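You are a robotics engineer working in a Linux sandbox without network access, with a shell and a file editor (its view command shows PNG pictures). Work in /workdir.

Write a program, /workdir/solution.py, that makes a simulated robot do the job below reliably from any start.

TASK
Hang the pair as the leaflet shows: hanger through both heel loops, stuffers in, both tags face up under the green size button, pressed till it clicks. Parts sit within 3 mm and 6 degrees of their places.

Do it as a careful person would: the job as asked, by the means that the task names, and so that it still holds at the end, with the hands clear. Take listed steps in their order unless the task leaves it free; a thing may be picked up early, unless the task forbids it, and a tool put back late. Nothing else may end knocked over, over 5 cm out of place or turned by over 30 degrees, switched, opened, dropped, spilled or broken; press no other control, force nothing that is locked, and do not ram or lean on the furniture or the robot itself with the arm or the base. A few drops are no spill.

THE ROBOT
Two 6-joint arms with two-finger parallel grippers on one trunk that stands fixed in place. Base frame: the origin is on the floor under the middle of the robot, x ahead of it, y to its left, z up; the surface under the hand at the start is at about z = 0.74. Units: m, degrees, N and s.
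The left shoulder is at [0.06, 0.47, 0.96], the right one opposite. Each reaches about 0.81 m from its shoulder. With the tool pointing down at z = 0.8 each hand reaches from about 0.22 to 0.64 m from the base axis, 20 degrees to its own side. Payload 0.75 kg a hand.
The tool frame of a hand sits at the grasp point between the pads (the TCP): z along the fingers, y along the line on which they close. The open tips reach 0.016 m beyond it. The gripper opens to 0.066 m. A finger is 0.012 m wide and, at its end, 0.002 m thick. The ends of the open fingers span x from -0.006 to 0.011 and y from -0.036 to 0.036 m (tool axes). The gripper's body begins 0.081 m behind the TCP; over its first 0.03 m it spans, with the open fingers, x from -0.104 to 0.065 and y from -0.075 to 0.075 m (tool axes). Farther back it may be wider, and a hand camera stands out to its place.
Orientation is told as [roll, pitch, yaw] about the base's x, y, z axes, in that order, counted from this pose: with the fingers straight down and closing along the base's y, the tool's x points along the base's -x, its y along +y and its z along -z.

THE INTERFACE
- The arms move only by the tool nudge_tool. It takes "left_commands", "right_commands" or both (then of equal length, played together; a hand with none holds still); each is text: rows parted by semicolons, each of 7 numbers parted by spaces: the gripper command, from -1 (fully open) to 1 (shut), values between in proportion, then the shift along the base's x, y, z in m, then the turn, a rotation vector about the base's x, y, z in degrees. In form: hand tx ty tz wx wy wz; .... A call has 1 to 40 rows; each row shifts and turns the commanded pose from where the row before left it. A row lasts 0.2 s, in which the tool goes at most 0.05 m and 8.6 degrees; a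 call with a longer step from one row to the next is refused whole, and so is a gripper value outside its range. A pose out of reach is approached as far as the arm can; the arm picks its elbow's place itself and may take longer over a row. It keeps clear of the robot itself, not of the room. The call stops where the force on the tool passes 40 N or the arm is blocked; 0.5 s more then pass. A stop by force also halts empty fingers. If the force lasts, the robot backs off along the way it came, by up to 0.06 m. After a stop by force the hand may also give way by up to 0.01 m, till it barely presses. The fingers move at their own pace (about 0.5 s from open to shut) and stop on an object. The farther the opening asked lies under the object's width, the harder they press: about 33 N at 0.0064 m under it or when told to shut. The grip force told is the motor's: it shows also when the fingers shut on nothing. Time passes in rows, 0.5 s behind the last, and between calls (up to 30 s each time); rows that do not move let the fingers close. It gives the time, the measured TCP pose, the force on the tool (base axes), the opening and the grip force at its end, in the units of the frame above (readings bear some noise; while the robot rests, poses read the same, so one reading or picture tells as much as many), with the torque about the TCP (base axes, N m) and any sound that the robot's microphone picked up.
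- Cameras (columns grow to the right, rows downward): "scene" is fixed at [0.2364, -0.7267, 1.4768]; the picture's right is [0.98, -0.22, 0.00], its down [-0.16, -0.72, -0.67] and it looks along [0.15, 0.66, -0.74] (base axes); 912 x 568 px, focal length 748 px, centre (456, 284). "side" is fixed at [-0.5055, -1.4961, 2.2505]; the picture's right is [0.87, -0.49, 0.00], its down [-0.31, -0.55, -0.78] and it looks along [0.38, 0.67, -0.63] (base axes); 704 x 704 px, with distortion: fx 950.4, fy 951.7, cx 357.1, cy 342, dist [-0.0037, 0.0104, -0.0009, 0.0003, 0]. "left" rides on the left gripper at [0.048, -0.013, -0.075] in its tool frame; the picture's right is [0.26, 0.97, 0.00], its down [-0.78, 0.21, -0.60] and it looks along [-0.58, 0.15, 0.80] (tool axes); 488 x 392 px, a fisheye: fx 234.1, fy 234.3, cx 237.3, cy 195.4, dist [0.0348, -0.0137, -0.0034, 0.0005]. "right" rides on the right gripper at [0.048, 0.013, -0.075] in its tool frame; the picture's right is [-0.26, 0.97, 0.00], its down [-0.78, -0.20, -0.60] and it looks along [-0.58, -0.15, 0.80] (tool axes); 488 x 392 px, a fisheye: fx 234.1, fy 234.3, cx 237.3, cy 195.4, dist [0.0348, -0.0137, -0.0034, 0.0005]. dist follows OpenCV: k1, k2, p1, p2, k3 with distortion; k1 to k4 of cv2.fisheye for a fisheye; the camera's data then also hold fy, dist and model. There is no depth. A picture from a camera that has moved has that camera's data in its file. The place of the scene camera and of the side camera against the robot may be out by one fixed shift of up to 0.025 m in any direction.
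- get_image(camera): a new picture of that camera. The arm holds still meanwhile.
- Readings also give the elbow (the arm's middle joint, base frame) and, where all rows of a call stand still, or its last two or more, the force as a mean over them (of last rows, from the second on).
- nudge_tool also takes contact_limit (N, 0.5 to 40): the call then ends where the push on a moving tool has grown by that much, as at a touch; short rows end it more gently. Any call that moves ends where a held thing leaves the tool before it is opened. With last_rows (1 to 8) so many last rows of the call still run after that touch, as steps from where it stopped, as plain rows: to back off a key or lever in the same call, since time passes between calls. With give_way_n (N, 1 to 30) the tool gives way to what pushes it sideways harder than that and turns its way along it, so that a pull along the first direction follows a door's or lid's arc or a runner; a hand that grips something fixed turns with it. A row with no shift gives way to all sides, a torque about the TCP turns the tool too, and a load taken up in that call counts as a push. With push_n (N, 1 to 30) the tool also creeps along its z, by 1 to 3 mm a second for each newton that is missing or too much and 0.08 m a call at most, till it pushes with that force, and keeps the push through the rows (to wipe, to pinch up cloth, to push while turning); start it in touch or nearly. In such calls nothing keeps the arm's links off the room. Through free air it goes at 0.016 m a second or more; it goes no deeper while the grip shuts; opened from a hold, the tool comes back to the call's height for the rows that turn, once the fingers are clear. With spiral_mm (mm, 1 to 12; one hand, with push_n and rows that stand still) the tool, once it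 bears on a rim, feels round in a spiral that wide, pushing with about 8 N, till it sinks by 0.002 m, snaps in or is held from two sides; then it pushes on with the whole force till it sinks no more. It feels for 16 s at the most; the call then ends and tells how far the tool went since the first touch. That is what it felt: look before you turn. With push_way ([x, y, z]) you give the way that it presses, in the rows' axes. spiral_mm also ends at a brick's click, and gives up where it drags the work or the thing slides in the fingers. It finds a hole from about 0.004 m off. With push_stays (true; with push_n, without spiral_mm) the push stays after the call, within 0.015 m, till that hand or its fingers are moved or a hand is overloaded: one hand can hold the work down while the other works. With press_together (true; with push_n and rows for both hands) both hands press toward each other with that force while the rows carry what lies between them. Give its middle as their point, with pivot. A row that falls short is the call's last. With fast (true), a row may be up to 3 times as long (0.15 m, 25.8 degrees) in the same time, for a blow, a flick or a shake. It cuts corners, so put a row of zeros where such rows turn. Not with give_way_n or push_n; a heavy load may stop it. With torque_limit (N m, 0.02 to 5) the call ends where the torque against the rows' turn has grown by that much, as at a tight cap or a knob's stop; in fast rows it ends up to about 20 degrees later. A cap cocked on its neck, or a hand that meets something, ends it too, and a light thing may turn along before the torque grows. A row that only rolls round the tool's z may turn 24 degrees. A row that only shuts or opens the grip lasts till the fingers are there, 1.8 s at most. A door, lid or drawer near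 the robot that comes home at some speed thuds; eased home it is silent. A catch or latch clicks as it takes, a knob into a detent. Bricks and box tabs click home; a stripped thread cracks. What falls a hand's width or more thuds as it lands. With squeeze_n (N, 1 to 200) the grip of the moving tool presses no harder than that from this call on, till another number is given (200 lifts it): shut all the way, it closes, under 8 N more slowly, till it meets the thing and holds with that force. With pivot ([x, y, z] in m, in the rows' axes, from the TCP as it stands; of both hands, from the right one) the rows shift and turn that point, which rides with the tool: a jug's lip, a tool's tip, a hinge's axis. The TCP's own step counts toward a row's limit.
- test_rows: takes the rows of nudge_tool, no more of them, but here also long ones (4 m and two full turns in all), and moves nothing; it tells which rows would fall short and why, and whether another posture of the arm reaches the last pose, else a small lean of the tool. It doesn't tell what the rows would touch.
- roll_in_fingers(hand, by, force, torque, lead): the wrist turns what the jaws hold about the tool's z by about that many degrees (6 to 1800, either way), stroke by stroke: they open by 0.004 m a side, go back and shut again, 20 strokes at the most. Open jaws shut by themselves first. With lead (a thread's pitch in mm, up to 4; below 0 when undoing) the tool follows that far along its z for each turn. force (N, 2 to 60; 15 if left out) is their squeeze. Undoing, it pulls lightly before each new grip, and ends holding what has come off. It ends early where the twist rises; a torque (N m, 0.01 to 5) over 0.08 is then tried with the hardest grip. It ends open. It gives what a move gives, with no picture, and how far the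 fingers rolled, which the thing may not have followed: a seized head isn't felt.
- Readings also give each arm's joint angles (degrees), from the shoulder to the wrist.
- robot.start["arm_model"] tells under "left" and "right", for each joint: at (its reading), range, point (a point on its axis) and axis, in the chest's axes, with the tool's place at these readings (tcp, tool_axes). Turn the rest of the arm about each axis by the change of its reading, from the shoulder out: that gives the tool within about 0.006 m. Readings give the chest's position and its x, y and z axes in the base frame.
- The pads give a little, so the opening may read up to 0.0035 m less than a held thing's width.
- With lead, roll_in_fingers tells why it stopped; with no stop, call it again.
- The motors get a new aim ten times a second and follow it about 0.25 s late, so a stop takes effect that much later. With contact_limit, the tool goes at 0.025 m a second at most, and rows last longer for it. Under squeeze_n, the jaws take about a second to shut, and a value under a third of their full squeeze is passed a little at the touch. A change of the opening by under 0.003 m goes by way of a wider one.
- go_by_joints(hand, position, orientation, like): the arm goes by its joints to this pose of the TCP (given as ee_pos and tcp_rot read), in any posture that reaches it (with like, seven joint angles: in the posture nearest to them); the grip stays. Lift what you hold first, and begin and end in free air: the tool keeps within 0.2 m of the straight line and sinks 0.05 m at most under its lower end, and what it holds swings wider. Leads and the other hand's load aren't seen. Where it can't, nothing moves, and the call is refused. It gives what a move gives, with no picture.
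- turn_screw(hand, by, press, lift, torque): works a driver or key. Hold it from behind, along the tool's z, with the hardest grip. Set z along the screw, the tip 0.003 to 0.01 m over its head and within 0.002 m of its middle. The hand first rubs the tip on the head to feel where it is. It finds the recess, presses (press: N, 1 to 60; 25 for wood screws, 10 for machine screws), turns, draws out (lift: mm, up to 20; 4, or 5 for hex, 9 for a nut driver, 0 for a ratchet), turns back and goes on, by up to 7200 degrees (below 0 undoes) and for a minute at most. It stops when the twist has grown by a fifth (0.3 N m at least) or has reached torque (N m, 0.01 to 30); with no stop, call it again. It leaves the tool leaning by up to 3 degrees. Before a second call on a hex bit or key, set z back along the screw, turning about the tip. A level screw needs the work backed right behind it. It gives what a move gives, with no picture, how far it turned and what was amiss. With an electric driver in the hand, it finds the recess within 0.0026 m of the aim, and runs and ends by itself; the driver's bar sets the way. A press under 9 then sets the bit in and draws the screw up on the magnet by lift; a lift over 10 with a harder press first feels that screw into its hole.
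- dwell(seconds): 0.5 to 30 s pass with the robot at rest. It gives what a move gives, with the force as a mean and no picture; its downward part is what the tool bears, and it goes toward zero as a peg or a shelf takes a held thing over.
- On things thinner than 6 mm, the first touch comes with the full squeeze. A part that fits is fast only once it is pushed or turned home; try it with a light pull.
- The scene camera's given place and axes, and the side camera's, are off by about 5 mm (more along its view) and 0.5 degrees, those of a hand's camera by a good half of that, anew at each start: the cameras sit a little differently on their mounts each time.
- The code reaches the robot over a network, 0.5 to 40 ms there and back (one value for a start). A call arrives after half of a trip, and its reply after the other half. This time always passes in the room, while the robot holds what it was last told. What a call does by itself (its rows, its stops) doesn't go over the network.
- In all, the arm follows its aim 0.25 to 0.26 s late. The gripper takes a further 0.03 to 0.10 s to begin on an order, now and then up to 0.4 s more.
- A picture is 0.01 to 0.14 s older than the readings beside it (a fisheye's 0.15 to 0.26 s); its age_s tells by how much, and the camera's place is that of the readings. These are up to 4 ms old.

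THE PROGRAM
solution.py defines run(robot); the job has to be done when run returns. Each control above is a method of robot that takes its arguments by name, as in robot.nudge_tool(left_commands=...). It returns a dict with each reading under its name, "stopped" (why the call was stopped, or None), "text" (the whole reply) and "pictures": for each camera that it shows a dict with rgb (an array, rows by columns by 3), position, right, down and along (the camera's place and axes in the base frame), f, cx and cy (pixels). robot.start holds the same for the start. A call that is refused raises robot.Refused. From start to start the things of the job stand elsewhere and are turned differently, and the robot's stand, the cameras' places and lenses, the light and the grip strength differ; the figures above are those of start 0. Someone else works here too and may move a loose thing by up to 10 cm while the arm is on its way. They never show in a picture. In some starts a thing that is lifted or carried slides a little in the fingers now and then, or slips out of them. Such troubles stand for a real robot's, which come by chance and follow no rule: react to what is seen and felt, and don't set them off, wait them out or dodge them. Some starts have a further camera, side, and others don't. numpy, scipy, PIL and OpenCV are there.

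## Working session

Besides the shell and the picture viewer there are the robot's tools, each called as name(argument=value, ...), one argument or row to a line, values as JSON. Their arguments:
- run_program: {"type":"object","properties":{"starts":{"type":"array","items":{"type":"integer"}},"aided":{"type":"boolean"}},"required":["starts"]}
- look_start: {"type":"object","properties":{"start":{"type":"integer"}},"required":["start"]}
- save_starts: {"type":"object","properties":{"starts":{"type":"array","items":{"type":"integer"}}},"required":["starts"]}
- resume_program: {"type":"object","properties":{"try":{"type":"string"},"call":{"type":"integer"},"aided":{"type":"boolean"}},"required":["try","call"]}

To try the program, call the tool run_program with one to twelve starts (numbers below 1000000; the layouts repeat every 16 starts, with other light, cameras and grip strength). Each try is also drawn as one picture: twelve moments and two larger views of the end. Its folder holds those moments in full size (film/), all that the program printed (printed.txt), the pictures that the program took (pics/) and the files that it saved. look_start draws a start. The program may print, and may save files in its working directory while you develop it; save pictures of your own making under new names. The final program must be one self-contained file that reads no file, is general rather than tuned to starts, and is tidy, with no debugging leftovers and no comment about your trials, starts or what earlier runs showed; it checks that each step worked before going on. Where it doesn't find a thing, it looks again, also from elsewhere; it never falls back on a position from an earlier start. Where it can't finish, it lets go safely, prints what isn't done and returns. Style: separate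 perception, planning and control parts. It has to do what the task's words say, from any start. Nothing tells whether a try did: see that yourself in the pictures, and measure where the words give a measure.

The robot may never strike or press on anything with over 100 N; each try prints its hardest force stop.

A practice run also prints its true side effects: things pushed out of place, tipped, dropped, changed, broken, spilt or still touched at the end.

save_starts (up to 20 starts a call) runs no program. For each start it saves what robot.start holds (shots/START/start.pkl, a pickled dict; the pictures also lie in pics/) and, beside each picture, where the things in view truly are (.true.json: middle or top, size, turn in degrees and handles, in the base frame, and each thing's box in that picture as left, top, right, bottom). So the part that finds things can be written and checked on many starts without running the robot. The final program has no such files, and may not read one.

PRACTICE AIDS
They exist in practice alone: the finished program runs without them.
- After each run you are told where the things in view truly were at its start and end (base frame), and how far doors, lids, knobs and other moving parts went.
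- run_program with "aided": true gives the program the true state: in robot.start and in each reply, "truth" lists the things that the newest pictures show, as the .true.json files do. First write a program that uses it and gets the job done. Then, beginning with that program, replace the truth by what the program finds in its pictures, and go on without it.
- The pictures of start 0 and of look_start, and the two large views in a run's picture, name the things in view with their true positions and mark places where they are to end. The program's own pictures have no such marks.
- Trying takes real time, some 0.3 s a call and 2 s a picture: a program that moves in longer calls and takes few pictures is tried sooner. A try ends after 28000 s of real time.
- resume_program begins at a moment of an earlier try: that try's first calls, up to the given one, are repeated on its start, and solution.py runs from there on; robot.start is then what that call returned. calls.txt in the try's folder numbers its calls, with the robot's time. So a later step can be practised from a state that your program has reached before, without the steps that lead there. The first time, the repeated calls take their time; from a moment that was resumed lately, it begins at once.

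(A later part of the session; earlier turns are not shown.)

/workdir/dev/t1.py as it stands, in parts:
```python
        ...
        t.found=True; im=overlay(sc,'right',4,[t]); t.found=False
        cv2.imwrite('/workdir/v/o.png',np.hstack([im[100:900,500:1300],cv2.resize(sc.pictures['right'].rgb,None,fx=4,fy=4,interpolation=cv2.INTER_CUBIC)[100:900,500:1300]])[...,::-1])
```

run_program(
  starts=[1071,1072,1073,1074,1075,1076,1077,1078,1079,1080,1081,1082],
)

```text
start 1071: the program ran to its end; ended at 672 s after 441 calls; force stops 0; side effects: none; picture: runs/042_start1071/film.png
truly, at the start (base frame, m): studded hanger middle [0.425, 0.331, 0.771], turned -101.0 degrees; kraft tag middle [0.414, 0.231, 0.763], turned -101.0 degrees; barcode tag middle [0.401, 0.167, 0.763], turned -101.0 degrees; light blue trainer middle [0.47, -0.47, 0.782], turned -109.0 degrees; pulp stuffer middle [0.446, -0.225, 0.772], turned 59.0 degrees; light blue trainer middle [0.57, -0.256, 0.782], turned -169.0 degrees; pulp stuffer middle [0.42, -0.155, 0.772], turned -62.0 degrees; green size button middle [0.519, -0.037, 0.748], turned -175.0 degrees; tag rest middle [0.421, 0.265, 0.751], turned -101.0 degrees; yellow size button middle [0.57, 0.22, 0.748], turned -90.0 degrees; red size button middle [0.61, 0.28, 0.748], turned -90.0 degrees; shoe strap middle [0.571, -0.266, 0.802], turned to -0.0 degrees (shut 0.0, open 110.0)
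truly, at the end (base frame, m): studded hanger middle [0.456, -0.05, 0.819], turned -90.0 degrees; kraft tag middle [0.455, -0.03, 0.815], turned 179.0 degrees; barcode tag middle [0.454, -0.07, 0.816], turned -1.0 degrees; light blue trainer middle [0.582, -0.007, 0.782], turned -90.0 degrees; pulp stuffer middle [0.548, -0.006, 0.795], turned 91.0 degrees; light blue trainer middle [0.582, -0.094, 0.782], turned -89.0 degrees; pulp stuffer middle [0.548, -0.092, 0.795], turned -88.0 degrees; green size button middle [0.454, -0.05, 0.825], turned 137.0 degrees; tag rest middle [0.421, 0.265, 0.751], turned -101.0 degrees
truly, parts that move: shoe strap turns from 0 (shut) to 110 (open) degrees: -0 at the start, -0 to -0 on the way, -0 at the end; shoe strap turns from 0 (shut) to 110 (open) degrees: -0 at the start, -0 to -0 on the way, -0 at the end; shoe strap turns from 0 (shut) to 110 (open) degrees: -0 at the start, -0 to -0 on the way, -0 at the end; shoe strap turns from 0 (shut) to 110 (open) degrees: -0 at the start, -0 to -0 on the way, -0 at the end; shoe strap turns from 0 (shut) to 110 (open) degrees: -0 at the start, -0 to -0 on the way, -0 at the end; shoe strap turns from 0 (shut) to 110 (open) degrees: -0 at the start, -0 to -0 on the way, -0 at the end; shoe strap turns from 0 (shut) to 110 (open) degrees: -0 at the start, -0 to -0 on the way, -0 at the end; shoe strap turns from 0 (shut) to 110 (open) degrees: -0 at the start, -0 to -0 on the way, -0 at the end
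The pair is hung.

start 1072: the program ran to its end; ended at 454 s after 308 calls; force stops 0; side effects: none; picture: runs/042_start1072/film.png
truly, at the start (base frame, m): studded hanger middle [0.297, 0.316, 0.771], turned -97.0 degrees; kraft tag middle [0.294, 0.216, 0.763], turned -97.0 degrees; barcode tag middle [0.285, 0.152, 0.763], turned -97.0 degrees; light blue trainer middle [0.358, -0.362, 0.782], turned 13.0 degrees; pulp stuffer middle [0.355, -0.174, 0.772], turned 108.0 degrees; light blue trainer middle [0.47, 0.087, 0.782], turned 1.0 degrees; pulp stuffer middle [0.251, -0.248, 0.772], turned -116.0 degrees; green size button middle [0.201, 0.334, 0.748], turned -103.0 degrees; shoe strap middle [0.47, 0.096, 0.802], turned to -0.0 degrees (shut 0.0, open 110.0); yellow size button middle [0.42, 0.22, 0.748], turned -90.0 degrees; tag rest middle [0.298, 0.251, 0.751], turned -97.0 degrees; red size button middle [0.46, 0.28, 0.748], turned -90.0 degrees; shoe strap middle [0.356, -0.353, 0.802], turned to -0.0 degrees (shut 0.0, open 110.0); leaflet middle [0.714, -0.053, 0.873], turned -82.0 degrees
truly, at the end (base frame, m): studded hanger middle [0.306, -0.051, 0.819], turned -90.0 degrees; kraft tag middle [0.305, -0.031, 0.815], turned 179.0 degrees; barcode tag middle [0.305, -0.071, 0.816], turned 1.0 degrees; light blue trainer middle [0.431, -0.006, 0.782], turned -90.0 degrees; pulp stuffer middle [0.398, -0.005, 0.795], turned -91.0 degrees; light blue trainer middle [0.431, -0.093, 0.782], turned -90.0 degrees; pulp stuffer middle [0.397, -0.091, 0.795], turned -91.0 degrees; green size button middle [0.304, -0.051, 0.825], turned 11.0 degrees; tag rest middle [0.298, 0.251, 0.751], turned -97.0 degrees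; shoe strap middle [0.441, -0.093, 0.802], turned to -0.0 degrees (shut 0.0, open 110.0); yellow size button middle [0.42, 0.22, 0.748], turned -90.0 degrees
truly, parts that move: shoe strap turns from 0 (shut) to 110 (open) degrees: -0 at the start, -0 to -0 on the way, -0 at the end; shoe strap turns from 0 (shut) to 110 (open) degrees: -0 at the start, -0 to -0 on the way, -0 at the end; shoe strap turns from 0 (shut) to 110 (open) degrees: -0 at the start, -0 to -0 on the way, -0 at the end; shoe strap turns from 0 (shut) to 110 (open) degrees: -0 at the start, -0 to -0 on the way, -0 at the end; shoe strap turns from 0 (shut) to 110 (open) degrees: -0 at the start, -0 to -0 on the way, -0 at the end; shoe strap turns from 0 (shut) to 110 (open) degrees: -0 at the start, -0 to -0 on the way, -0 at the end; shoe strap turns from 0 (shut) to 110 (open) degrees: -0 at the start, -0 to -0 on the way, -0 at the end; shoe strap turns from 0 (shut) to 110 (open) degrees: -0 at the start, -0 to -0 on the way, -0 at the end
The pair is hung.

start 1073: the program ran to its end; ended at 389 s after 257 calls; force stops 0; side effects: none; picture: runs/042_start1073/film.png
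truly, at the start (base frame, m): studded hanger middle [0.352, 0.294, 0.771], turned -81.0 degrees; kraft tag middle [0.377, 0.196, 0.763], turned -81.0 degrees; barcode tag middle [0.388, 0.132, 0.763], turned -81.0 degrees; light blue trainer middle [0.434, -0.474, 0.782], turned -94.0 degrees; pulp stuffer middle [0.261, -0.169, 0.772], turned 27.0 degrees; light blue trainer middle [0.401, -0.258, 0.782], turned -164.0 degrees; pulp stuffer middle [0.601, -0.306, 0.772], turned 46.0 degrees; green size button middle [0.263, 0.268, 0.748], turned 163.0 degrees; tag rest middle [0.372, 0.231, 0.751], turned -81.0 degrees; yellow size button middle [0.47, 0.22, 0.748], turned -90.0 degrees; red size button middle [0.51, 0.28, 0.748], turned -90.0 degrees; shoe strap middle [0.403, -0.268, 0.802], turned to -0.0 degrees (shut 0.0, open 110.0); leaflet middle [0.721, 0.06, 0.873], turned -74.0 degrees
truly, at the end (base frame, m): studded hanger middle [0.356, -0.051, 0.819], turned -89.0 degrees; kraft tag middle [0.355, -0.032, 0.815], turned -180.0 degrees; barcode tag middle [0.355, -0.071, 0.816], turned 0.0 degrees; light blue trainer middle [0.482, -0.007, 0.782], turned -89.0 degrees; pulp stuffer middle [0.449, -0.006, 0.795], turned -89.0 degrees; light blue trainer middle [0.482, -0.094, 0.782], turned -90.0 degrees; pulp stuffer middle [0.447, -0.095, 0.795], turned 88.0 degrees; green size button middle [0.354, -0.051, 0.825], turned -123.0 degrees; tag rest middle [0.372, 0.231, 0.751], turned -81.0 degrees
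truly, parts that move: shoe strap turns from 0 (shut) to 110 (open) degrees: -0 at the start, -0 to -0 on the way, -0 at the end; shoe strap turns from 0 (shut) to 110 (open) degrees: -0 at the start, -0 to -0 on the way, -0 at the end; shoe strap turns from 0 (shut) to 110 (open) degrees: -0 at the start, -0 to -0 on the way, -0 at the end; shoe strap turns from 0 (shut) to 110 (open) degrees: -0 at the start, -0 to -0 on the way, -0 at the end; shoe strap turns from 0 (shut) to 110 (open) degrees: -0 at the start, -0 to -0 on the way, -0 at the end; shoe strap turns from 0 (shut) to 110 (open) degrees: -0 at the start, -0 to -0 on the way, -0 at the end; shoe strap turns from 0 (shut) to 110 (open) degrees: -0 at the start, -0 to -0 on the way, -0 at the end; shoe strap turns from 0 (shut) to 110 (open) degrees: -0 at the start, -0 to -0 on the way, -0 at the end
The pair is hung.

start 1074: the program ran to its end; ended at 754 s after 536 calls; force stops 0; side effects: none; picture: runs/042_start1074/film.png
truly, at the start (base frame, m): studded hanger middle [0.434, 0.305, 0.771], turned -97.0 degrees; kraft tag middle [0.43, 0.204, 0.763], turned -97.0 degrees; barcode tag middle [0.422, 0.14, 0.763], turned -97.0 degrees; light blue trainer middle [0.657, -0.428, 0.782], turned 103.0 degrees; pulp stuffer middle [0.429, 0.046, 0.772], turned 36.0 degrees; light blue trainer middle [0.566, -0.257, 0.782], turned -44.0 degrees; pulp stuffer middle [0.424, -0.307, 0.772], turned 38.0 degrees; green size button middle [0.499, 0.032, 0.748], turned 81.0 degrees; tag rest middle [0.435, 0.239, 0.751], turned -97.0 degrees; shoe strap middle [0.573, -0.25, 0.802], turned to -0.0 degrees (shut 0.0, open 110.0)
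truly, at the end (base frame, m): studded hanger middle [0.506, -0.1, 0.819], turned -91.0 degrees; kraft tag middle [0.504, -0.08, 0.815], turned -179.0 degrees; barcode tag middle [0.504, -0.119, 0.816], turned 0.0 degrees; light blue trainer middle [0.632, -0.057, 0.782], turned -90.0 degrees; pulp stuffer middle [0.598, -0.145, 0.795], turned -89.0 degrees; light blue trainer middle [0.633, -0.143, 0.782], turned -89.0 degrees; pulp stuffer middle [0.598, -0.056, 0.795], turned 92.0 degrees; green size button middle [0.504, -0.1, 0.825], turned 68.0 degrees; tag rest middle [0.435, 0.239, 0.751], turned -97.0 degrees
truly, parts that move: shoe strap turns from 0 (shut) to 110 (open) degrees: -0 at the start, -0 to -0 on the way, -0 at the end; shoe strap turns from 0 (shut) to 110 (open) degrees: -0 at the start, -0 to -0 on the way, -0 at the end; shoe strap turns from 0 (shut) to 110 (open) degrees: -0 at the start, -0 to -0 on the way, -0 at the end; shoe strap turns from 0 (shut) to 110 (open) degrees: -0 at the start, -0 to -0 on the way, -0 at the end; shoe strap turns from 0 (shut) to 110 (open) degrees: -0 at the start, -0 to -0 on the way, -0 at the end; shoe strap turns from 0 (shut) to 110 (open) degrees: -0 at the start, -0 to -0 on the way, -0 at the end; shoe strap turns from 0 (shut) to 110 (open) degrees: -0 at the start, -0 to -0 on the way, -0 at the end; shoe strap turns from 0 (shut) to 110 (open) degrees: -0 at the start, -0 to -0 on the way, -0 at the end
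The pair is hung.

start 1075: the program ran to its end; ended at 469 s after 336 calls; force stops 0; side effects: none; picture: runs/042_start1075/film.png
truly, at the start (base frame, m): studded hanger middle [0.274, 0.126, 0.771], turned -76.0 degrees; kraft tag middle [0.307, 0.031, 0.763], turned -76.0 degrees; barcode tag middle [0.323, -0.032, 0.763], turned -76.0 degrees; light blue trainer middle [0.317, -0.45, 0.782], turned 141.0 degrees; pulp stuffer middle [0.258, -0.247, 0.772], turned -166.0 degrees; light blue trainer middle [0.444, -0.236, 0.782], turned -170.0 degrees; pulp stuffer middle [0.627, -0.23, 0.772], turned -171.0 degrees; green size button middle [0.513, 0.097, 0.748], turned -137.0 degrees; tag rest middle [0.299, 0.065, 0.751], turned -76.0 degrees; yellow size button middle [0.47, 0.12, 0.748], turned -90.0 degrees; shoe strap middle [0.446, -0.245, 0.802], turned to -0.0 degrees (shut 0.0, open 110.0); shoe strap middle [0.311, -0.457, 0.802], turned to -0.0 degrees (shut 0.0, open 110.0); red size button middle [0.51, 0.18, 0.748], turned -90.0 degrees
truly, at the end (base frame, m): studded hanger middle [0.356, -0.151, 0.819], turned -89.0 degrees; kraft tag middle [0.354, -0.132, 0.815], turned -179.0 degrees; barcode tag middle [0.355, -0.171, 0.816], turned 1.0 degrees; light blue trainer middle [0.482, -0.107, 0.782], turned -90.0 degrees; pulp stuffer middle [0.448, -0.106, 0.795], turned -91.0 degrees; light blue trainer middle [0.481, -0.194, 0.782], turned -90.0 degrees; pulp stuffer middle [0.446, -0.192, 0.795], turned 90.0 degrees; green size button middle [0.354, -0.151, 0.825], turned -167.0 degrees; tag rest middle [0.299, 0.065, 0.751], turned -76.0 degrees
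truly, parts that move: shoe strap turns from 0 (shut) to 110 (open) degrees: -0 at the start, -0 to -0 on the way, -0 at the end; shoe strap turns from 0 (shut) to 110 (open) degrees: -0 at the start, -0 to -0 on the way, -0 at the end; shoe strap turns from 0 (shut) to 110 (open) degrees: -0 at the start, -0 to -0 on the way, -0 at the end; shoe strap turns from 0 (shut) to 110 (open) degrees: -0 at the start, -0 to -0 on the way, -0 at the end; shoe strap turns from 0 (shut) to 110 (open) degrees: -0 at the start, -0 to -0 on the way, -0 at the end; shoe strap turns from 0 (shut) to 110 (open) degrees: -0 at the start, -0 to -0 on the way, -0 at the end; shoe strap turns from 0 (shut) to 110 (open) degrees: -0 at the start, -0 to -0 on the way, -0 at the end; shoe strap turns from 0 (shut) to 110 (open) degrees: -0 at the start, -0 to -0 on the way, -0 at the end
The pair is hung.

start 1076: the program ran to its end; ended at 428 s after 303 calls; force stops 0; side effects: none; picture: runs/042_start1076/film.png
truly, at the start (base frame, m): studded hanger middle [0.282, 0.225, 0.771], turned -76.0 degrees; kraft tag middle [0.314, 0.13, 0.763], turned -76.0 degrees; barcode tag middle [0.33, 0.067, 0.763], turned -76.0 degrees; light blue trainer middle [0.34, -0.563, 0.782], turned 165.0 degrees; pulp stuffer middle [0.262, -0.032, 0.772], turned -166.0 degrees; light blue trainer middle [0.498, -0.072, 0.782], turned -119.0 degrees; pulp stuffer middle [0.42, -0.301, 0.772], turned 109.0 degrees; green size button middle [0.253, -0.252, 0.748], turned 40.0 degrees; tag rest middle [0.306, 0.164, 0.751], turned -76.0 degrees; yellow size button middle [0.47, 0.12, 0.748], turned -90.0 degrees; shoe strap middle [0.506, -0.077, 0.802], turned to -0.0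 degrees (shut 0.0, open 110.0); red size button middle [0.51, 0.18, 0.748], turned -90.0 degrees
truly, at the end (base frame, m): studded hanger middle [0.356, -0.149, 0.819], turned -90.0 degrees; kraft tag middle [0.354, -0.13, 0.815], turned -178.0 degrees; barcode tag middle [0.354, -0.169, 0.816], turned 0.0 degrees; light blue trainer middle [0.482, -0.108, 0.782], turned -90.0 degrees; pulp stuffer middle [0.447, -0.194, 0.795], turned -92.0 degrees; light blue trainer middle [0.482, -0.193, 0.782], turned -90.0 degrees; pulp stuffer middle [0.448, -0.107, 0.795], turned 91.0 degrees; green size button middle [0.354, -0.149, 0.825], turned 26.0 degrees; tag rest middle [0.306, 0.164, 0.751], turned -76.0 degrees
truly, parts that move: shoe strap turns from 0 (shut) to 110 (open) degrees: -0 at the start, -0 to -0 on the way, -0 at the end; shoe strap turns from 0 (shut) to 110 (open) degrees: -0 at the start, -0 to -0 on the way, -0 at the end; shoe strap turns from 0 (shut) to 110 (open) degrees: -0 at the start, -0 to -0 on the way, -0 at the end; shoe strap turns from 0 (shut) to 110 (open) degrees: -0 at the start, -0 to -0 on the way, -0 at the end; shoe strap turns from 0 (shut) to 110 (open) degrees: -0 at the start, -0 to -0 on the way, -0 at the end; shoe strap turns from 0 (shut) to 110 (open) degrees: -0 at the start, -0 to -0 on the way, -0 at the end; shoe strap turns from 0 (shut) to 110 (open) degrees: -0 at the start, -0 to -0 on the way, -0 at the end; shoe strap turns from 0 (shut) to 110 (open) degrees: -0 at the start, -0 to -0 on the way, -0 at the end
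The pair is hung.

start 1077: the program ran to its end; ended at 568 s after 390 calls; force stops 0; side effects: none; picture: runs/042_start1077/film.png
truly, at the start (base frame, m): studded hanger middle [0.406, 0.348, 0.771], turned -97.0 degrees; kraft tag middle [0.403, 0.247, 0.763], turned -97.0 degrees; barcode tag middle [0.395, 0.183, 0.763], turned -97.0 degrees; light blue trainer middle [0.515, -0.291, 0.782], turned 85.0 degrees; pulp stuffer middle [0.439, -0.128, 0.772], turned 74.0 degrees; light blue trainer middle [0.656, 0.036, 0.782], turned -61.0 degrees; pulp stuffer middle [0.445, -0.192, 0.772], turned -86.0 degrees; green size button middle [0.506, -0.124, 0.748], turned -66.0 degrees; tag rest middle [0.407, 0.282, 0.751], turned -97.0 degrees; shoe strap middle [0.506, -0.291, 0.802], turned to -0.0 degrees (shut 0.0, open 110.0); yellow size button middle [0.57, 0.27, 0.748], turned -90.0 degrees; shoe strap middle [0.665, 0.04, 0.802], turned to -0.0 degrees (shut 0.0, open 110.0); red size button middle [0.61, 0.33, 0.748], turned -90.0 degrees
truly, at the end (base frame, m): studded hanger middle [0.456, 0.001, 0.819], turned -91.0 degrees; kraft tag middle [0.455, 0.02, 0.815], turned 179.0 degrees; barcode tag middle [0.455, -0.02, 0.816], turned 0.0 degrees; light blue trainer middle [0.582, 0.043, 0.782], turned -90.0 degrees; pulp stuffer middle [0.547, 0.045, 0.795], turned 89.0 degrees; light blue trainer middle [0.583, -0.042, 0.782], turned -90.0 degrees; pulp stuffer middle [0.548, -0.043, 0.795], turned -90.0 degrees; green size button middle [0.454, 0.001, 0.825], turned -70.0 degrees; tag rest middle [0.407, 0.282, 0.751], turned -97.0 degrees
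truly, parts that move: shoe strap turns from 0 (shut) to 110 (open) degrees: -0 at the start, -0 to -0 on the way, -0 at the end; shoe strap turns from 0 (shut) to 110 (open) degrees: -0 at the start, -0 to -0 on the way, -0 at the end; shoe strap turns from 0 (shut) to 110 (open) degrees: -0 at the start, -0 to -0 on the way, -0 at the end; shoe strap turns from 0 (shut) to 110 (open) degrees: -0 at the start, -0 to -0 on the way, -0 at the end; shoe strap turns from 0 (shut) to 110 (open) degrees: -0 at the start, -0 to -0 on the way, -0 at the end; shoe strap turns from 0 (shut) to 110 (open) degrees: -0 at the start, -0 to -0 on the way, -0 at the end; shoe strap turns from 0 (shut) to 110 (open) degrees: -0 at the start, -0 to -0 on the way, -0 at the end; shoe strap turns from 0 (shut) to 110 (open) degrees: -0 at the start, -0 to -0 on the way, -0 at the end
The pair is hung.

start 1078: the program ran to its end; ended at 447 s after 301 calls; force stops 0; side effects: none; picture: runs/042_start1078/film.png
truly, at the start (base frame, m): studded hanger middle [0.3, 0.268, 0.771], turned -101.0 degrees; kraft tag middle [0.289, 0.168, 0.763], turned -101.0 degrees; barcode tag middle [0.276, 0.104, 0.763], turned -101.0 degrees; light blue trainer middle [0.296, -0.459, 0.782], turned -135.0 degrees; pulp stuffer middle [0.318, 0.003, 0.772], turned -83.0 degrees; light blue trainer middle [0.347, -0.254, 0.782], turned -74.0 degrees; pulp stuffer middle [0.485, -0.256, 0.772], turned 37.0 degrees; green size button middle [0.387, 0.233, 0.748], turned 85.0 degrees; shoe strap middle [0.356, -0.251, 0.802], turned to -0.0 degrees (shut 0.0, open 110.0); tag rest middle [0.296, 0.202, 0.751], turned -101.0 degrees; yellow size button middle [0.42,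 0.17, 0.748], turned -90.0 degrees; red size button middle [0.46, 0.23, 0.748], turned -90.0 degrees; leaflet middle [0.67, -0.139, 0.873], turned -103.0 degrees; shoe strap middle [0.303, -0.465, 0.802], turned to -0.0 degrees (shut 0.0, open 110.0)
truly, at the end (base frame, m): studded hanger middle [0.306, -0.1, 0.819], turned -90.0 degrees; kraft tag middle [0.304, -0.079, 0.815], turned 179.0 degrees; barcode tag middle [0.305, -0.119, 0.816], turned 1.0 degrees; light blue trainer middle [0.432, -0.057, 0.782], turned -89.0 degrees; pulp stuffer middle [0.398, -0.056, 0.795], turned -89.0 degrees; light blue trainer middle [0.432, -0.143, 0.782], turned -89.0 degrees; pulp stuffer middle [0.397, -0.145, 0.795], turned 90.0 degrees; green size button middle [0.304, -0.099, 0.825], turned 146.0 degrees; tag rest middle [0.296, 0.202, 0.751], turned -101.0 degrees; yellow size button middle [0.42, 0.17, 0.748], turned -90.0 degrees; shoe strap middle [0.441, -0.144, 0.802], turned to -0.0 degrees (shut 0.0, open 110.0); red size button middle [0.46, 0.23, 0.748], turned -90.0 degrees
truly, parts that move: shoe strap turns from 0 (shut) to 110 (open) degrees: -0 at the start, -0 to -0 on the way, -0 at the end; shoe strap turns from 0 (shut) to 110 (open) degrees: -0 at the start, -0 to -0 on the way, -0 at the end; shoe strap turns from 0 (shut) to 110 (open) degrees: -0 at the start, -0 to -0 on the way, -0 at the end; shoe strap turns from 0 (shut) to 110 (open) degrees: -0 at the start, -0 to -0 on the way, -0 at the end; shoe strap turns from 0 (shut) to 110 (open) degrees: -0 at the start, -0 to -0 on the way, -0 at the end; shoe strap turns from 0 (shut) to 110 (open) degrees: -0 at the start, -0 to -0 on the way, -0 at the end; shoe strap turns from 0 (shut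) to 110 (open) degrees: -0 at the start, -0 to -0 on the way, -0 at the end; shoe strap turns from 0 (shut) to 110 (open) degrees: -0 at the start, -0 to -0 on the way, -0 at the end
The pair is hung.

start 1079: the program ran to its end; ended at 434 s after 289 calls; force stops 0; side effects: none; picture: runs/042_start1079/film.png
truly, at the start (base frame, m): studded hanger middle [0.309, 0.47, 0.771], turned -101.0 degrees; kraft tag middle [0.299, 0.37, 0.763], turned -101.0 degrees; barcode tag middle [0.287, 0.306, 0.763], turned -101.0 degrees; light blue trainer middle [0.504, -0.214, 0.782], turned -97.0 degrees; pulp stuffer middle [0.31, -0.057, 0.772], turned 23.0 degrees; light blue trainer middle [0.517, -0.04, 0.782], turned -153.0 degrees; pulp stuffer middle [0.381, -0.311, 0.772], turned -45.0 degrees; green size button middle [0.306, 0.149, 0.748], turned 10.0 degrees; shoe strap middle [0.521, -0.049, 0.802], turned to -0.0 degrees (shut 0.0, open 110.0); shoe strap middle [0.513, -0.215, 0.802], turned to -0.0 degrees (shut 0.0, open 110.0); tag rest middle [0.306, 0.404, 0.751], turned -101.0 degrees; yellow size button middle [0.47, 0.32, 0.748], turned -90.0 degrees; red size button middle [0.51, 0.38, 0.748], turned -90.0 degrees
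truly, at the end (base frame, m): studded hanger middle [0.356, 0.05, 0.819], turned -90.0 degrees; kraft tag middle [0.354, 0.069, 0.815], turned 180.0 degrees; barcode tag middle [0.355, 0.03, 0.816], turned 1.0 degrees; light blue trainer middle [0.482, 0.093, 0.782], turned -90.0 degrees; pulp stuffer middle [0.448, 0.094, 0.795], turned 92.0 degrees; light blue trainer middle [0.482, 0.006, 0.782], turned -90.0 degrees; pulp stuffer middle [0.446, 0.005, 0.795], turned -91.0 degrees; green size button middle [0.355, 0.05, 0.825], turned 8.0 degrees; tag rest middle [0.306, 0.404, 0.751], turned -101.0 degrees
truly, parts that move: shoe strap turns from 0 (shut) to 110 (open) degrees: -0 at the start, -0 to -0 on the way, -0 at the end; shoe strap turns from 0 (shut) to 110 (open) degrees: -0 at the start, -0 to -0 on the way, -0 at the end; shoe strap turns from 0 (shut) to 110 (open) degrees: -0 at the start, -0 to -0 on the way, -0 at the end; shoe strap turns from 0 (shut) to 110 (open) degrees: -0 at the start, -0 to -0 on the way, -0 at the end; shoe strap turns from 0 (shut) to 110 (open) degrees: -0 at the start, -0 to -0 on the way, -0 at the end; shoe strap turns from 0 (shut) to 110 (open) degrees: -0 at the start, -0 to -0 on the way, -0 at the end; shoe strap turns from 0 (shut) to 110 (open) degrees: -0 at the start, -0 to -0 on the way, -0 at the end; shoe strap turns from 0 (shut) to 110 (open) degrees: -0 at the start, -0 to -0 on the way, -0 at the end
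The pair is hung.

start 1080: the program ran to its end; ended at 458 s after 321 calls; force stops 0; side effects: none; picture: runs/042_start1080/film.png
truly, at the start (base frame, m): studded hanger middle [0.33, 0.369, 0.771], turned -88.0 degrees; kraft tag middle [0.342, 0.27, 0.763], turned -88.0 degrees; barcode tag middle [0.344, 0.205, 0.763], turned -88.0 degrees; light blue trainer middle [0.527, -0.42, 0.782], turned -2.0 degrees; pulp stuffer middle [0.44, -0.185, 0.772], turned -142.0 degrees; light blue trainer middle [0.267, -0.192, 0.782], turned -150.0 degrees; pulp stuffer middle [0.447, -0.394, 0.772], turned 60.0 degrees; green size button middle [0.306, 0.126, 0.748], turned -69.0 degrees; yellow size button middle [0.42, 0.22, 0.748], turned -90.0 degrees; shoe strap middle [0.272, -0.2, 0.802], turned to -0.0 degrees (shut 0.0, open 110.0); tag rest middle [0.341, 0.305, 0.751], turned -88.0 degrees; red size button middle [0.46, 0.28, 0.748], turned -90.0 degrees; shoe strap middle [0.527, -0.411, 0.802], turned to -0.0 degrees (shut 0.0, open 110.0); leaflet middle [0.7, -0.083, 0.873], turned -97.0 degrees
truly, at the end (base frame, m): studded hanger middle [0.305, -0.051, 0.819], turned -89.0 degrees; kraft tag middle [0.304, -0.03, 0.815], turned 180.0 degrees; barcode tag middle [0.304, -0.071, 0.816], turned 0.0 degrees; light blue trainer middle [0.432, -0.007, 0.782], turned -89.0 degrees; pulp stuffer middle [0.399, -0.006, 0.795], turned -90.0 degrees; light blue trainer middle [0.432, -0.093, 0.782], turned -90.0 degrees; pulp stuffer middle [0.397, -0.093, 0.795], turned 88.0 degrees; green size button middle [0.304, -0.051, 0.825], turned -28.0 degrees; tag rest middle [0.341, 0.304, 0.751], turned -88.0 degrees; yellow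 size button middle [0.42, 0.22, 0.748], turned -90.0 degrees; shoe strap middle [0.441, -0.093, 0.802], turned to -0.0 degrees (shut 0.0, open 110.0)
truly, parts that move: shoe strap turns from 0 (shut) to 110 (open) degrees: -0 at the start, -0 to -0 on the way, -0 at the end; shoe strap turns from 0 (shut) to 110 (open) degrees: -0 at the start, -0 to -0 on the way, -0 at the end; shoe strap turns from 0 (shut) to 110 (open) degrees: -0 at the start, -0 to -0 on the way, -0 at the end; shoe strap turns from 0 (shut) to 110 (open) degrees: -0 at the start, -0 to -0 on the way, -0 at the end; shoe strap turns from 0 (shut) to 110 (open) degrees: -0 at the start, -0 to -0 on the way, -0 at the end; shoe strap turns from 0 (shut) to 110 (open) degrees: -0 at the start, -0 to -0 on the way, -0 at the end; shoe strap turns from 0 (shut) to 110 (open) degrees: -0 at the start, -0 to -0 on the way, -0 at the end; shoe strap turns from 0 (shut) to 110 (open) degrees: -0 at the start, -0 to -0 on the way, -0 at the end
The pair is hung.

start 1081: the program ran to its end; ended at 528 s after 336 calls; force stops 0; side effects: none; picture: runs/042_start1081/film.png
truly, at the start (base frame, m): studded hanger middle [0.375, 0.263, 0.771], turned -92.0 degrees; kraft tag middle [0.38, 0.163, 0.763], turned -92.0 degrees; barcode tag middle [0.378, 0.098, 0.763], turned -92.0 degrees; light blue trainer middle [0.609, -0.344, 0.782], turned -124.0 degrees; pulp stuffer middle [0.394, 0.027, 0.772], turned -70.0 degrees; light blue trainer middle [0.529, -0.091, 0.782], turned -14.0 degrees; pulp stuffer middle [0.549, -0.48, 0.772], turned -27.0 degrees; green size button middle [0.422, -0.159, 0.748], turned -59.0 degrees; tag rest middle [0.382, 0.198, 0.751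], turned -92.0 degrees; yellow size button middle [0.52, 0.22, 0.748], turned -90.0 degrees; shoe strap middle [0.532, -0.082, 0.802], turned to -0.0 degrees (shut 0.0, open 110.0); red size button middle [0.56, 0.28, 0.748], turned -90.0 degrees
truly, at the end (base frame, m): studded hanger middle [0.406, -0.049, 0.819], turned -90.0 degrees; kraft tag middle [0.405, -0.03, 0.815], turned -180.0 degrees; barcode tag middle [0.405, -0.07, 0.816], turned 0.0 degrees; light blue trainer middle [0.531, -0.006, 0.782], turned -89.0 degrees; pulp stuffer middle [0.498, -0.095, 0.795], turned -90.0 degrees; light blue trainer middle [0.532, -0.093, 0.782], turned -89.0 degrees; pulp stuffer middle [0.498, -0.008, 0.795], turned -90.0 degrees; green size button middle [0.404, -0.049, 0.825], turned -60.0 degrees; tag rest middle [0.382, 0.198, 0.751], turned -92.0 degrees
truly, parts that move: shoe strap turns from 0 (shut) to 110 (open) degrees: -0 at the start, -0 to -0 on the way, -0 at the end; shoe strap turns from 0 (shut) to 110 (open) degrees: -0 at the start, -0 to -0 on the way, -0 at the end; shoe strap turns from 0 (shut) to 110 (open) degrees: -0 at the start, -0 to -0 on the way, -0 at the end; shoe strap turns from 0 (shut) to 110 (open) degrees: -0 at the start, -0 to -0 on the way, -0 at the end; shoe strap turns from 0 (shut) to 110 (open) degrees: -0 at the start, -0 to -0 on the way, -0 at the end; shoe strap turns from 0 (shut) to 110 (open) degrees: -0 at the start, -0 to -0 on the way, -0 at the end; shoe strap turns from 0 (shut) to 110 (open) degrees: -0 at the start, -0 to -0 on the way, -0 at the end; shoe strap turns from 0 (shut) to 110 (open) degrees: -0 at the start, -0 to -0 on the way, -0 at the end
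The pair is hung.

start 1082: the program ran to its end; ended at 418 s after 275 calls; force stops 0; side effects: none; picture: runs/042_start1082/film.png
truly, at the start (base frame, m): studded hanger middle [0.352, 0.333, 0.771], turned -86.0 degrees; kraft tag middle [0.369, 0.234, 0.763], turned -86.0 degrees; barcode tag middle [0.374, 0.169, 0.763], turned -86.0 degrees; light blue trainer middle [0.52, -0.419, 0.782], turned -41.0 degrees; pulp stuffer middle [0.341, -0.311, 0.772], turned -10.0 degrees; light blue trainer middle [0.521, -0.207, 0.782], turned -157.0 degrees; pulp stuffer middle [0.31, -0.196, 0.772], turned -107.0 degrees; green size button middle [0.395, 0.076, 0.748], turned 32.0 degrees; tag rest middle [0.366, 0.269, 0.751], turned -86.0 degrees; yellow size button middle [0.52, 0.22, 0.748], turned -90.0 degrees; shoe strap middle [0.524, -0.216, 0.802], turned to -0.0 degrees (shut 0.0, open 110.0); red size button middle [0.56, 0.28, 0.748], turned -90.0 degrees; shoe strap middle [0.526, -0.412, 0.802], turned to -0.0 degrees (shut 0.0, open 110.0)
truly, at the end (base frame, m): studded hanger middle [0.406, -0.051, 0.819], turned -90.0 degrees; kraft tag middle [0.404, -0.031, 0.815], turned 180.0 degrees; barcode tag middle [0.404, -0.072, 0.816], turned 1.0 degrees; light blue trainer middle [0.531, -0.006, 0.782], turned -88.0 degrees; pulp stuffer middle [0.496, -0.006, 0.795], turned -88.0 degrees; light blue trainer middle [0.532, -0.092, 0.782], turned -89.0 degrees; pulp stuffer middle [0.498, -0.094, 0.795], turned -88.0 degrees; green size button middle [0.404, -0.051, 0.825], turned 1.0 degrees; tag rest middle [0.366, 0.269, 0.751], turned -86.0 degrees
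truly, parts that move: shoe strap turns from 0 (shut) to 110 (open) degrees: -0 at the start, -0 to -0 on the way, -0 at the end; shoe strap turns from 0 (shut) to 110 (open) degrees: -0 at the start, -0 to -0 on the way, -0 at the end; shoe strap turns from 0 (shut) to 110 (open) degrees: -0 at the start, -0 to -0 on the way, -0 at the end; shoe strap turns from 0 (shut) to 110 (open) degrees: -0 at the start, -0 to -0 on the way, -0 at the end; shoe strap turns from 0 (shut) to 110 (open) degrees: -0 at the start, -0 to -0 on the way, -0 at the end; shoe strap turns from 0 (shut) to 110 (open) degrees: -0 at the start, -0 to -0 on the way, -0 at the end; shoe strap turns from 0 (shut) to 110 (open) degrees: -0 at the start, -0 to -0 on the way, -0 at the end; shoe strap turns from 0 (shut) to 110 (open) degrees: -0 at the start, -0 to -0 on the way, -0 at the end
The pair is hung.
```

View /workdir/runs/042_start1074/film.png

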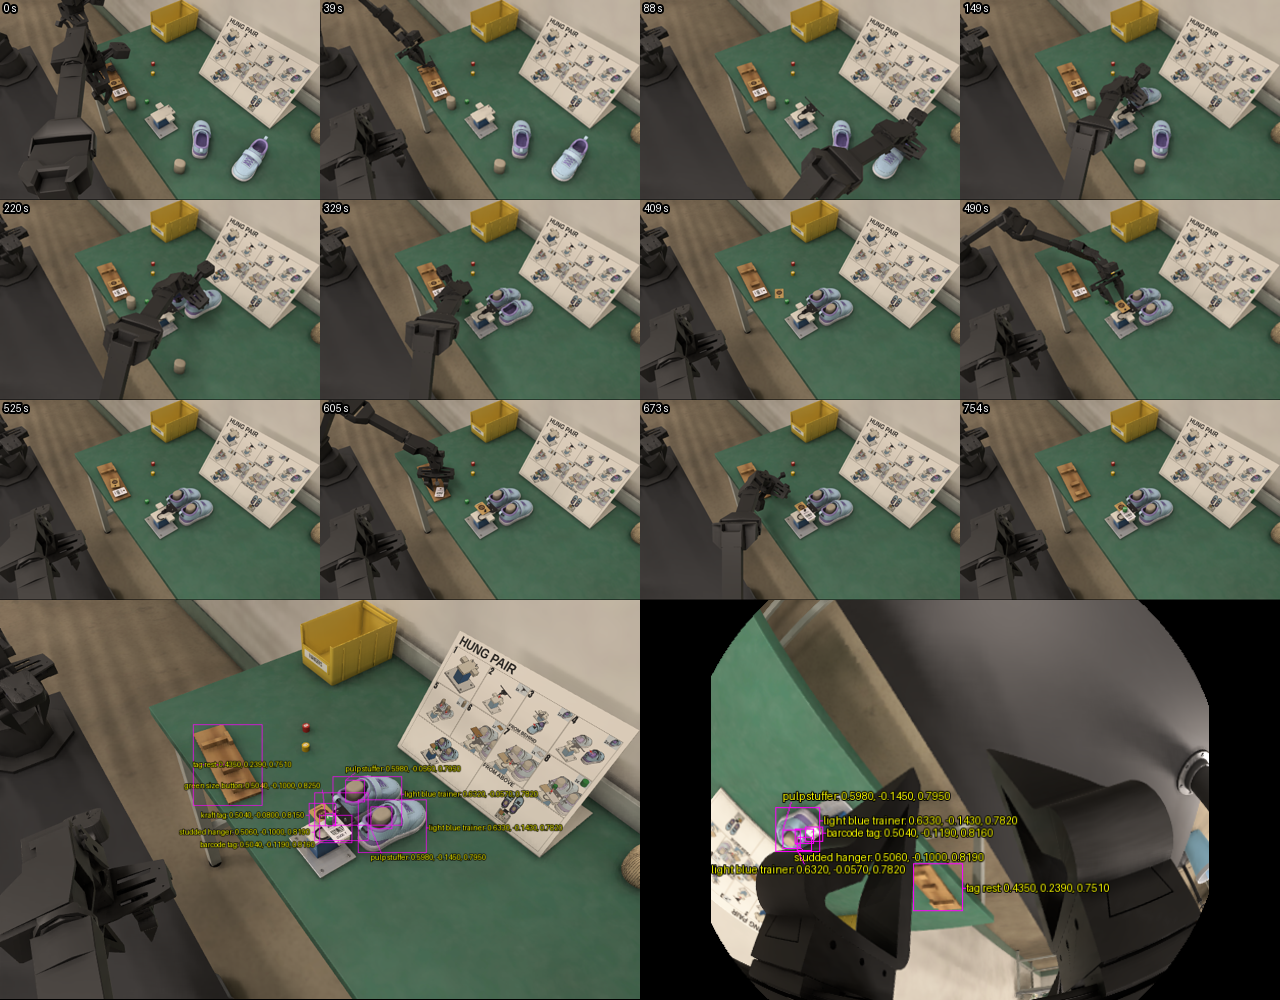

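```bash
cd /workdir && cp solution.py bak/solution_final_042.py; for r in runs/042_*; do echo "$r $(grep -o 'heard[^;]*' $r/calls.txt | sort | uniq -c | tr '\n' ' ')"; done; head -c 900 runs/042_start1074/calls.txt; du -sh runs
```

```text
runs/042_start1071 
runs/042_start1072 
runs/042_start1073 
runs/042_start1074 
runs/042_start1075 
runs/042_start1076 
runs/042_start1077 
runs/042_start1078 
runs/042_start1079 
runs/042_start1080 
runs/042_start1081 
runs/042_start1082 
1 9.5 s go_by_joints
2 10.2 s go_by_joints
3 14.4 s nudge_tool
4 15.1 s go_by_joints
5 19.5 s nudge_tool
6 20.2 s go_by_joints
7 20.2 s get_image
8 20.6 s get_image
9 21.1 s get_image
10 28.4 s nudge_tool
11 29.1 s go_by_joints
12 29.1 s get_image
13 31.8 s nudge_tool
14 32.5 s go_by_joints
15 33.8 s nudge_tool
16 33.8 s get_image
17 35.7 s nudge_tool
18 35.8 s get_image
19 37.0 s nudge_tool
20 37.1 s get_image
21 39.0 s nudge_tool
22 39.0 s get_image
23 44.5 s nudge_tool
24 45.3 s go_by_joints
25 45.3 s get_image
26 47.5 s nudge_tool
27 48.8 s nudge_tool
28 50.2 s nudge_tool
29 50.2 s get_image
30 52.1 s nudge_tool
31 53.6 s nudge_tool
32 54.9 s nudge_tool
33 56.2 s nudge_tool
34 56.2 s get_image
35 57.3 s nudge_tool
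36 59.1 s nudge_tool
37 59.9 s go_by_joints
38 59.9 s get_image
39 60.1 s get_image
40 68.8 s nudge_tool
41 69.5 s go_by_joints
42 77.1 s nudge_tool
43 77.8 s go_by_joints
14G	runs
```

```bash
cd /workdir && df -h . | tail -1; ls runs/042_start1074/pics | head -5; ls runs/042_start1074/pics | wc -l; cat > dev/sheet.py <<'E'
# sheet.py RUN t0 t1 [n] : the program's own pictures between two times
import sys,glob,cv2,numpy as np
run,t0,t1=sys.argv[1],float(sys.argv[2]),float(sys.argv[3]); n=int(sys.argv[4]) if len(sys.argv)>4 else 20
T=[float(l.split()[1]) for l in open(f'/workdir/runs/{run}/calls.txt') if 'get_image' in l]
F=sorted(f for f in glob.glob(f'/workdir/runs/{run}/pics/*.png')); F=F[len(F)-len(T):]
S=[(t,f) for t,f in zip(T,F) if t0<=t<=t1 and (len(sys.argv)<6 or any(c in f.split('/')[-1] for c in sys.argv[5].split(',')))]
S=[S[i] for i in np.unique(np.linspace(0,len(S)-1,min(n,len(S))).round().astype(int))]
ims=[]
for t,f in S:
    im=cv2.resize(cv2.imread(f),(366,270),interpolation=cv2.INTER_AREA); cv2.putText(im,'%.0f %s'%(t,f.split('/')[-1][:-4]),(4,16),0,.5,(0,255,255),1); ims.append(im)
while len(ims)%5: ims.append(0*ims[0])
cv2.imwrite('/workdir/v/o.png',np.vstack([np.hstack(ims[k:k+5]) for k in range(0,len(ims),5)]))
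E
python dev/sheet.py 042_start1074 365 590 25 left,right
```

```text
/dev/vda        252G   16G   66G  20% /
000_left.json
000_left.png
000_right.json
000_right.png
000_scene.json
404
```

View /workdir/v/o.png

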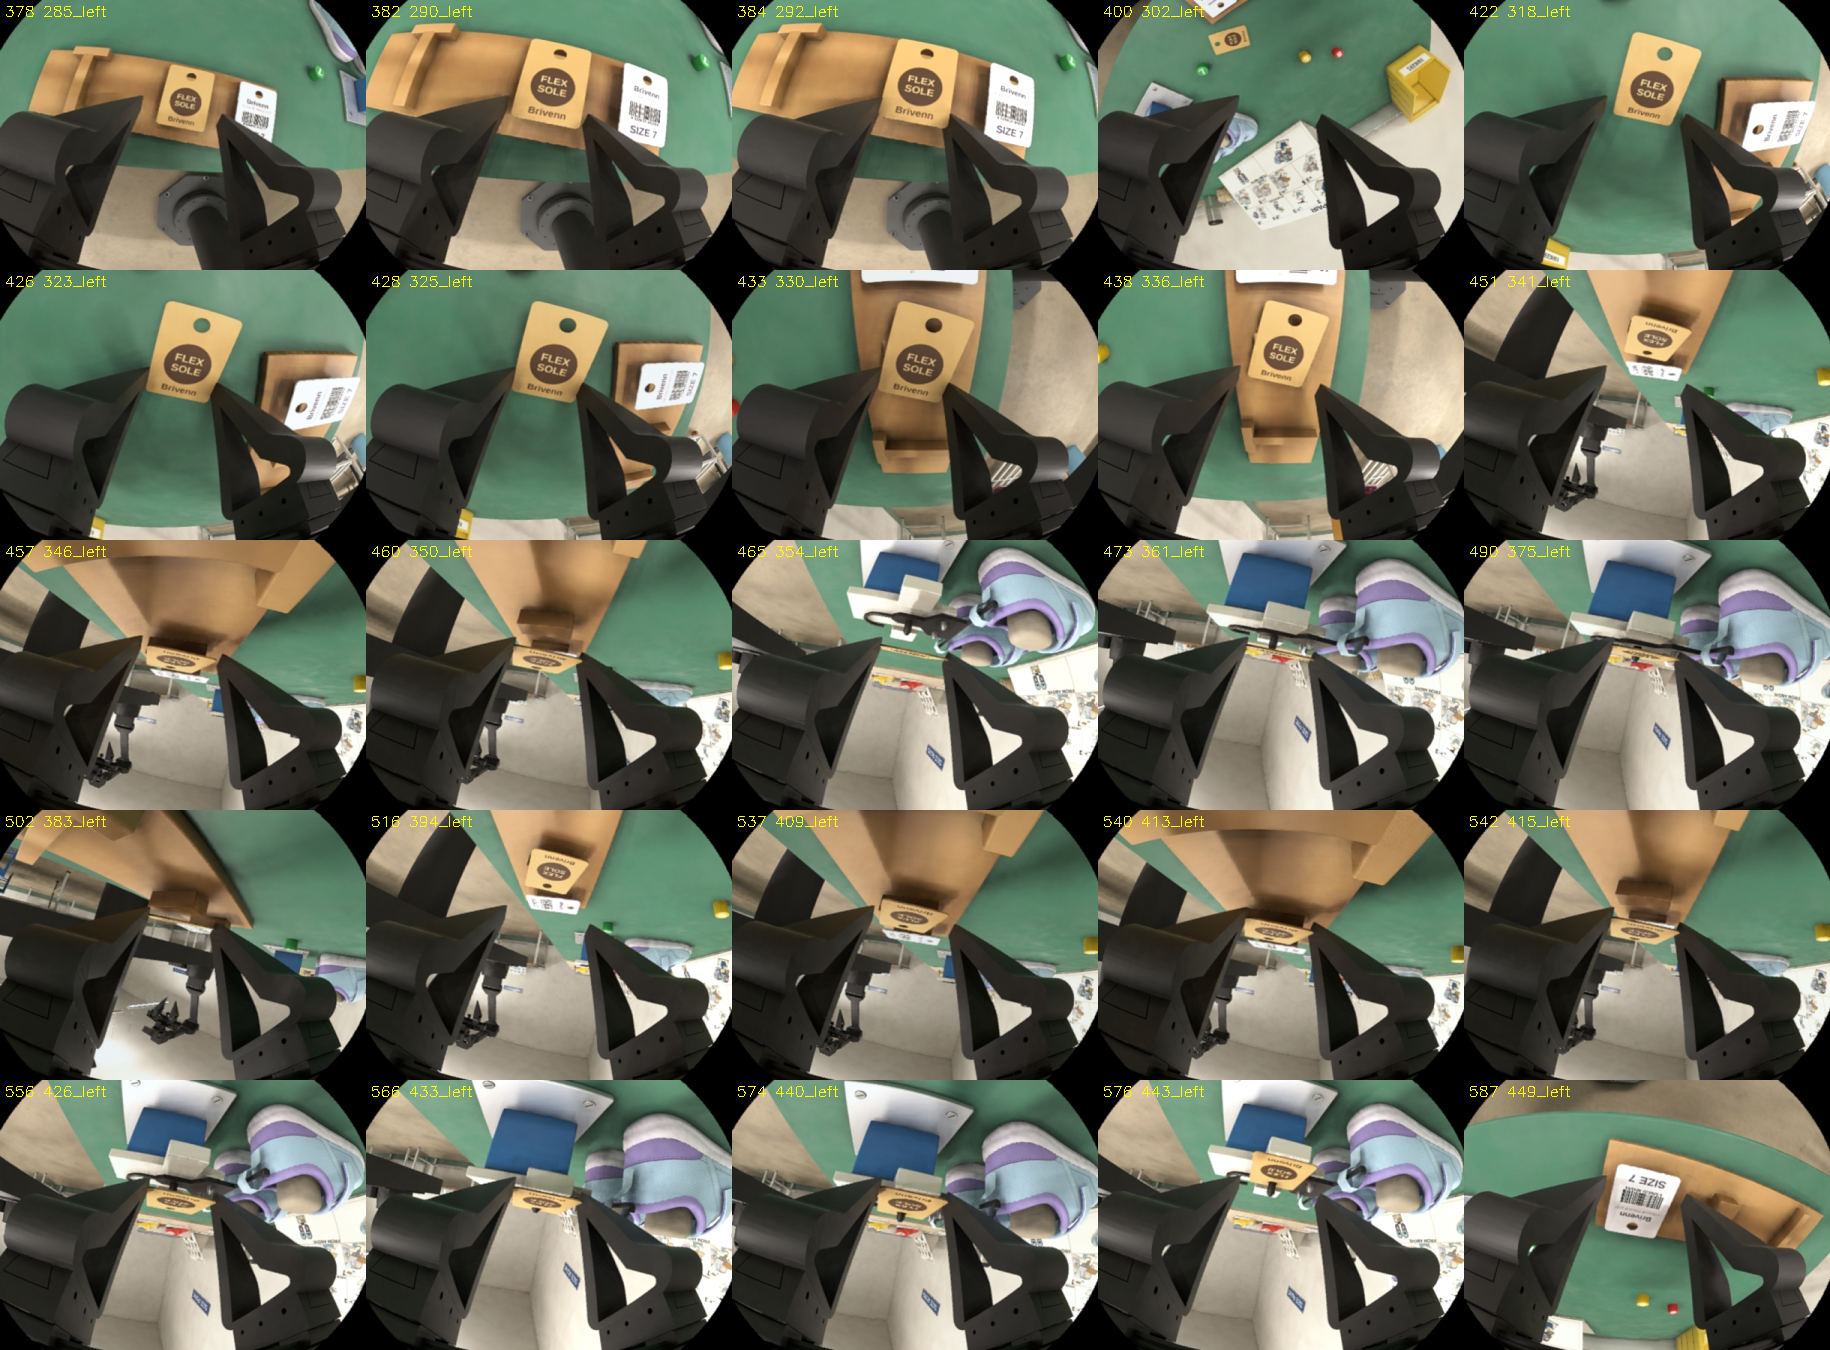

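```bash
cd /workdir && grep -H "CARRY .* tag .* final" runs/0{34,35,36,37,40}_*/log.txt | awk '{split($1,a,"start"); n=a[2]+0; for(i=1;i<=NF;i++){if($i=="lean")l=$(i+1); if($i=="cost")c=$(i+1); if($i=="CARRY")k=$(i+1)}; s[n%16" "k]=s[n%16" "k]" "l"/"c} END{for(x in s)print x,s[x]}' | sort -n; python dev/sheet.py 042_start1071 20 672 25 scene
```

```text
0 barcode  30c/5.1 25b/4.9 25b/4.9
0 kraft  15c/3.0 10c/3.0 10c/2.8
1 barcode  25b/6.0 30c/6.1 30b/5.9
1 kraft  30c/3.0 15b/3.1 15b/3.1
2 barcode  40b/6.4 40c/6.8 40c/6.4
2 kraft  40b/10.1 40b/10.3 40b/10.2
3 barcode  5c/2.5 0b/2.5 0b/2.5
3 kraft  10c/3.0 10c/2.9 10c/2.9
4 barcode  20c/4.1 20c/4.1 20c/4.1
4 kraft  35c/4.9 20c/9.1 0b/6.8 25c/9.1
5 barcode  30c/8.0 35c/8.0 30c/8.2
5 kraft  20b/4.1 20b/4.1 20b/4.1
6 barcode  35c/6.4 30b/6.2 30b/6.2 35c/6.3
6 kraft  5b/5.2 5b/5.2 5b/5.0 5b/5.0
7 barcode  10b/2.1 5b/2.5 15b/3.8 5b/3.7
7 kraft  0b/2.4 0b/2.8 0b/2.4 0b/2.4
8 barcode  25b/4.8 25b/4.4 20c/3.7 25b/4.7
8 kraft  10c/2.8 10c/2.7 10c/2.7 10c/2.7
9 barcode  30c/8.4 30c/8.1 30c/8.3 30c/8.4
9 kraft  20b/3.6 20b/3.5 20b/3.5 20b/3.6
10 barcode  30c/7.6 35c/7.0 35c/6.7 30b/6.9
10 kraft  25c/3.9 25c/3.9 20c/4.1 25c/3.8
11 barcode  35c/4.8 35c/8.1 30b/8.8 30b/8.9
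11 kraft  25c/4.0 25c/3.9 25c/4.0 25c/4.0
12 barcode  20c/4.3 20c/4.3 20c/4.3 20c/4.3
12 kraft  25c/6.0 25c/6.0 20c/5.4 25c/6.0
13 barcode  25c/3.8 25c/4.4 25c/3.8 25c/3.9
13 kraft  35c/5.6 35c/5.8 35c/5.6 35c/5.6
14 barcode  5b/2.6 5b/2.6 5c/1.4 5c/2.6
14 kraft  10b/4.8 10b/4.9 6b/4.4 6b/4.4
15 barcode  40c/7.6 40b/7.4 40b/7.8
15 kraft  30b/6.6 35c/5.5 20b/6.7
```

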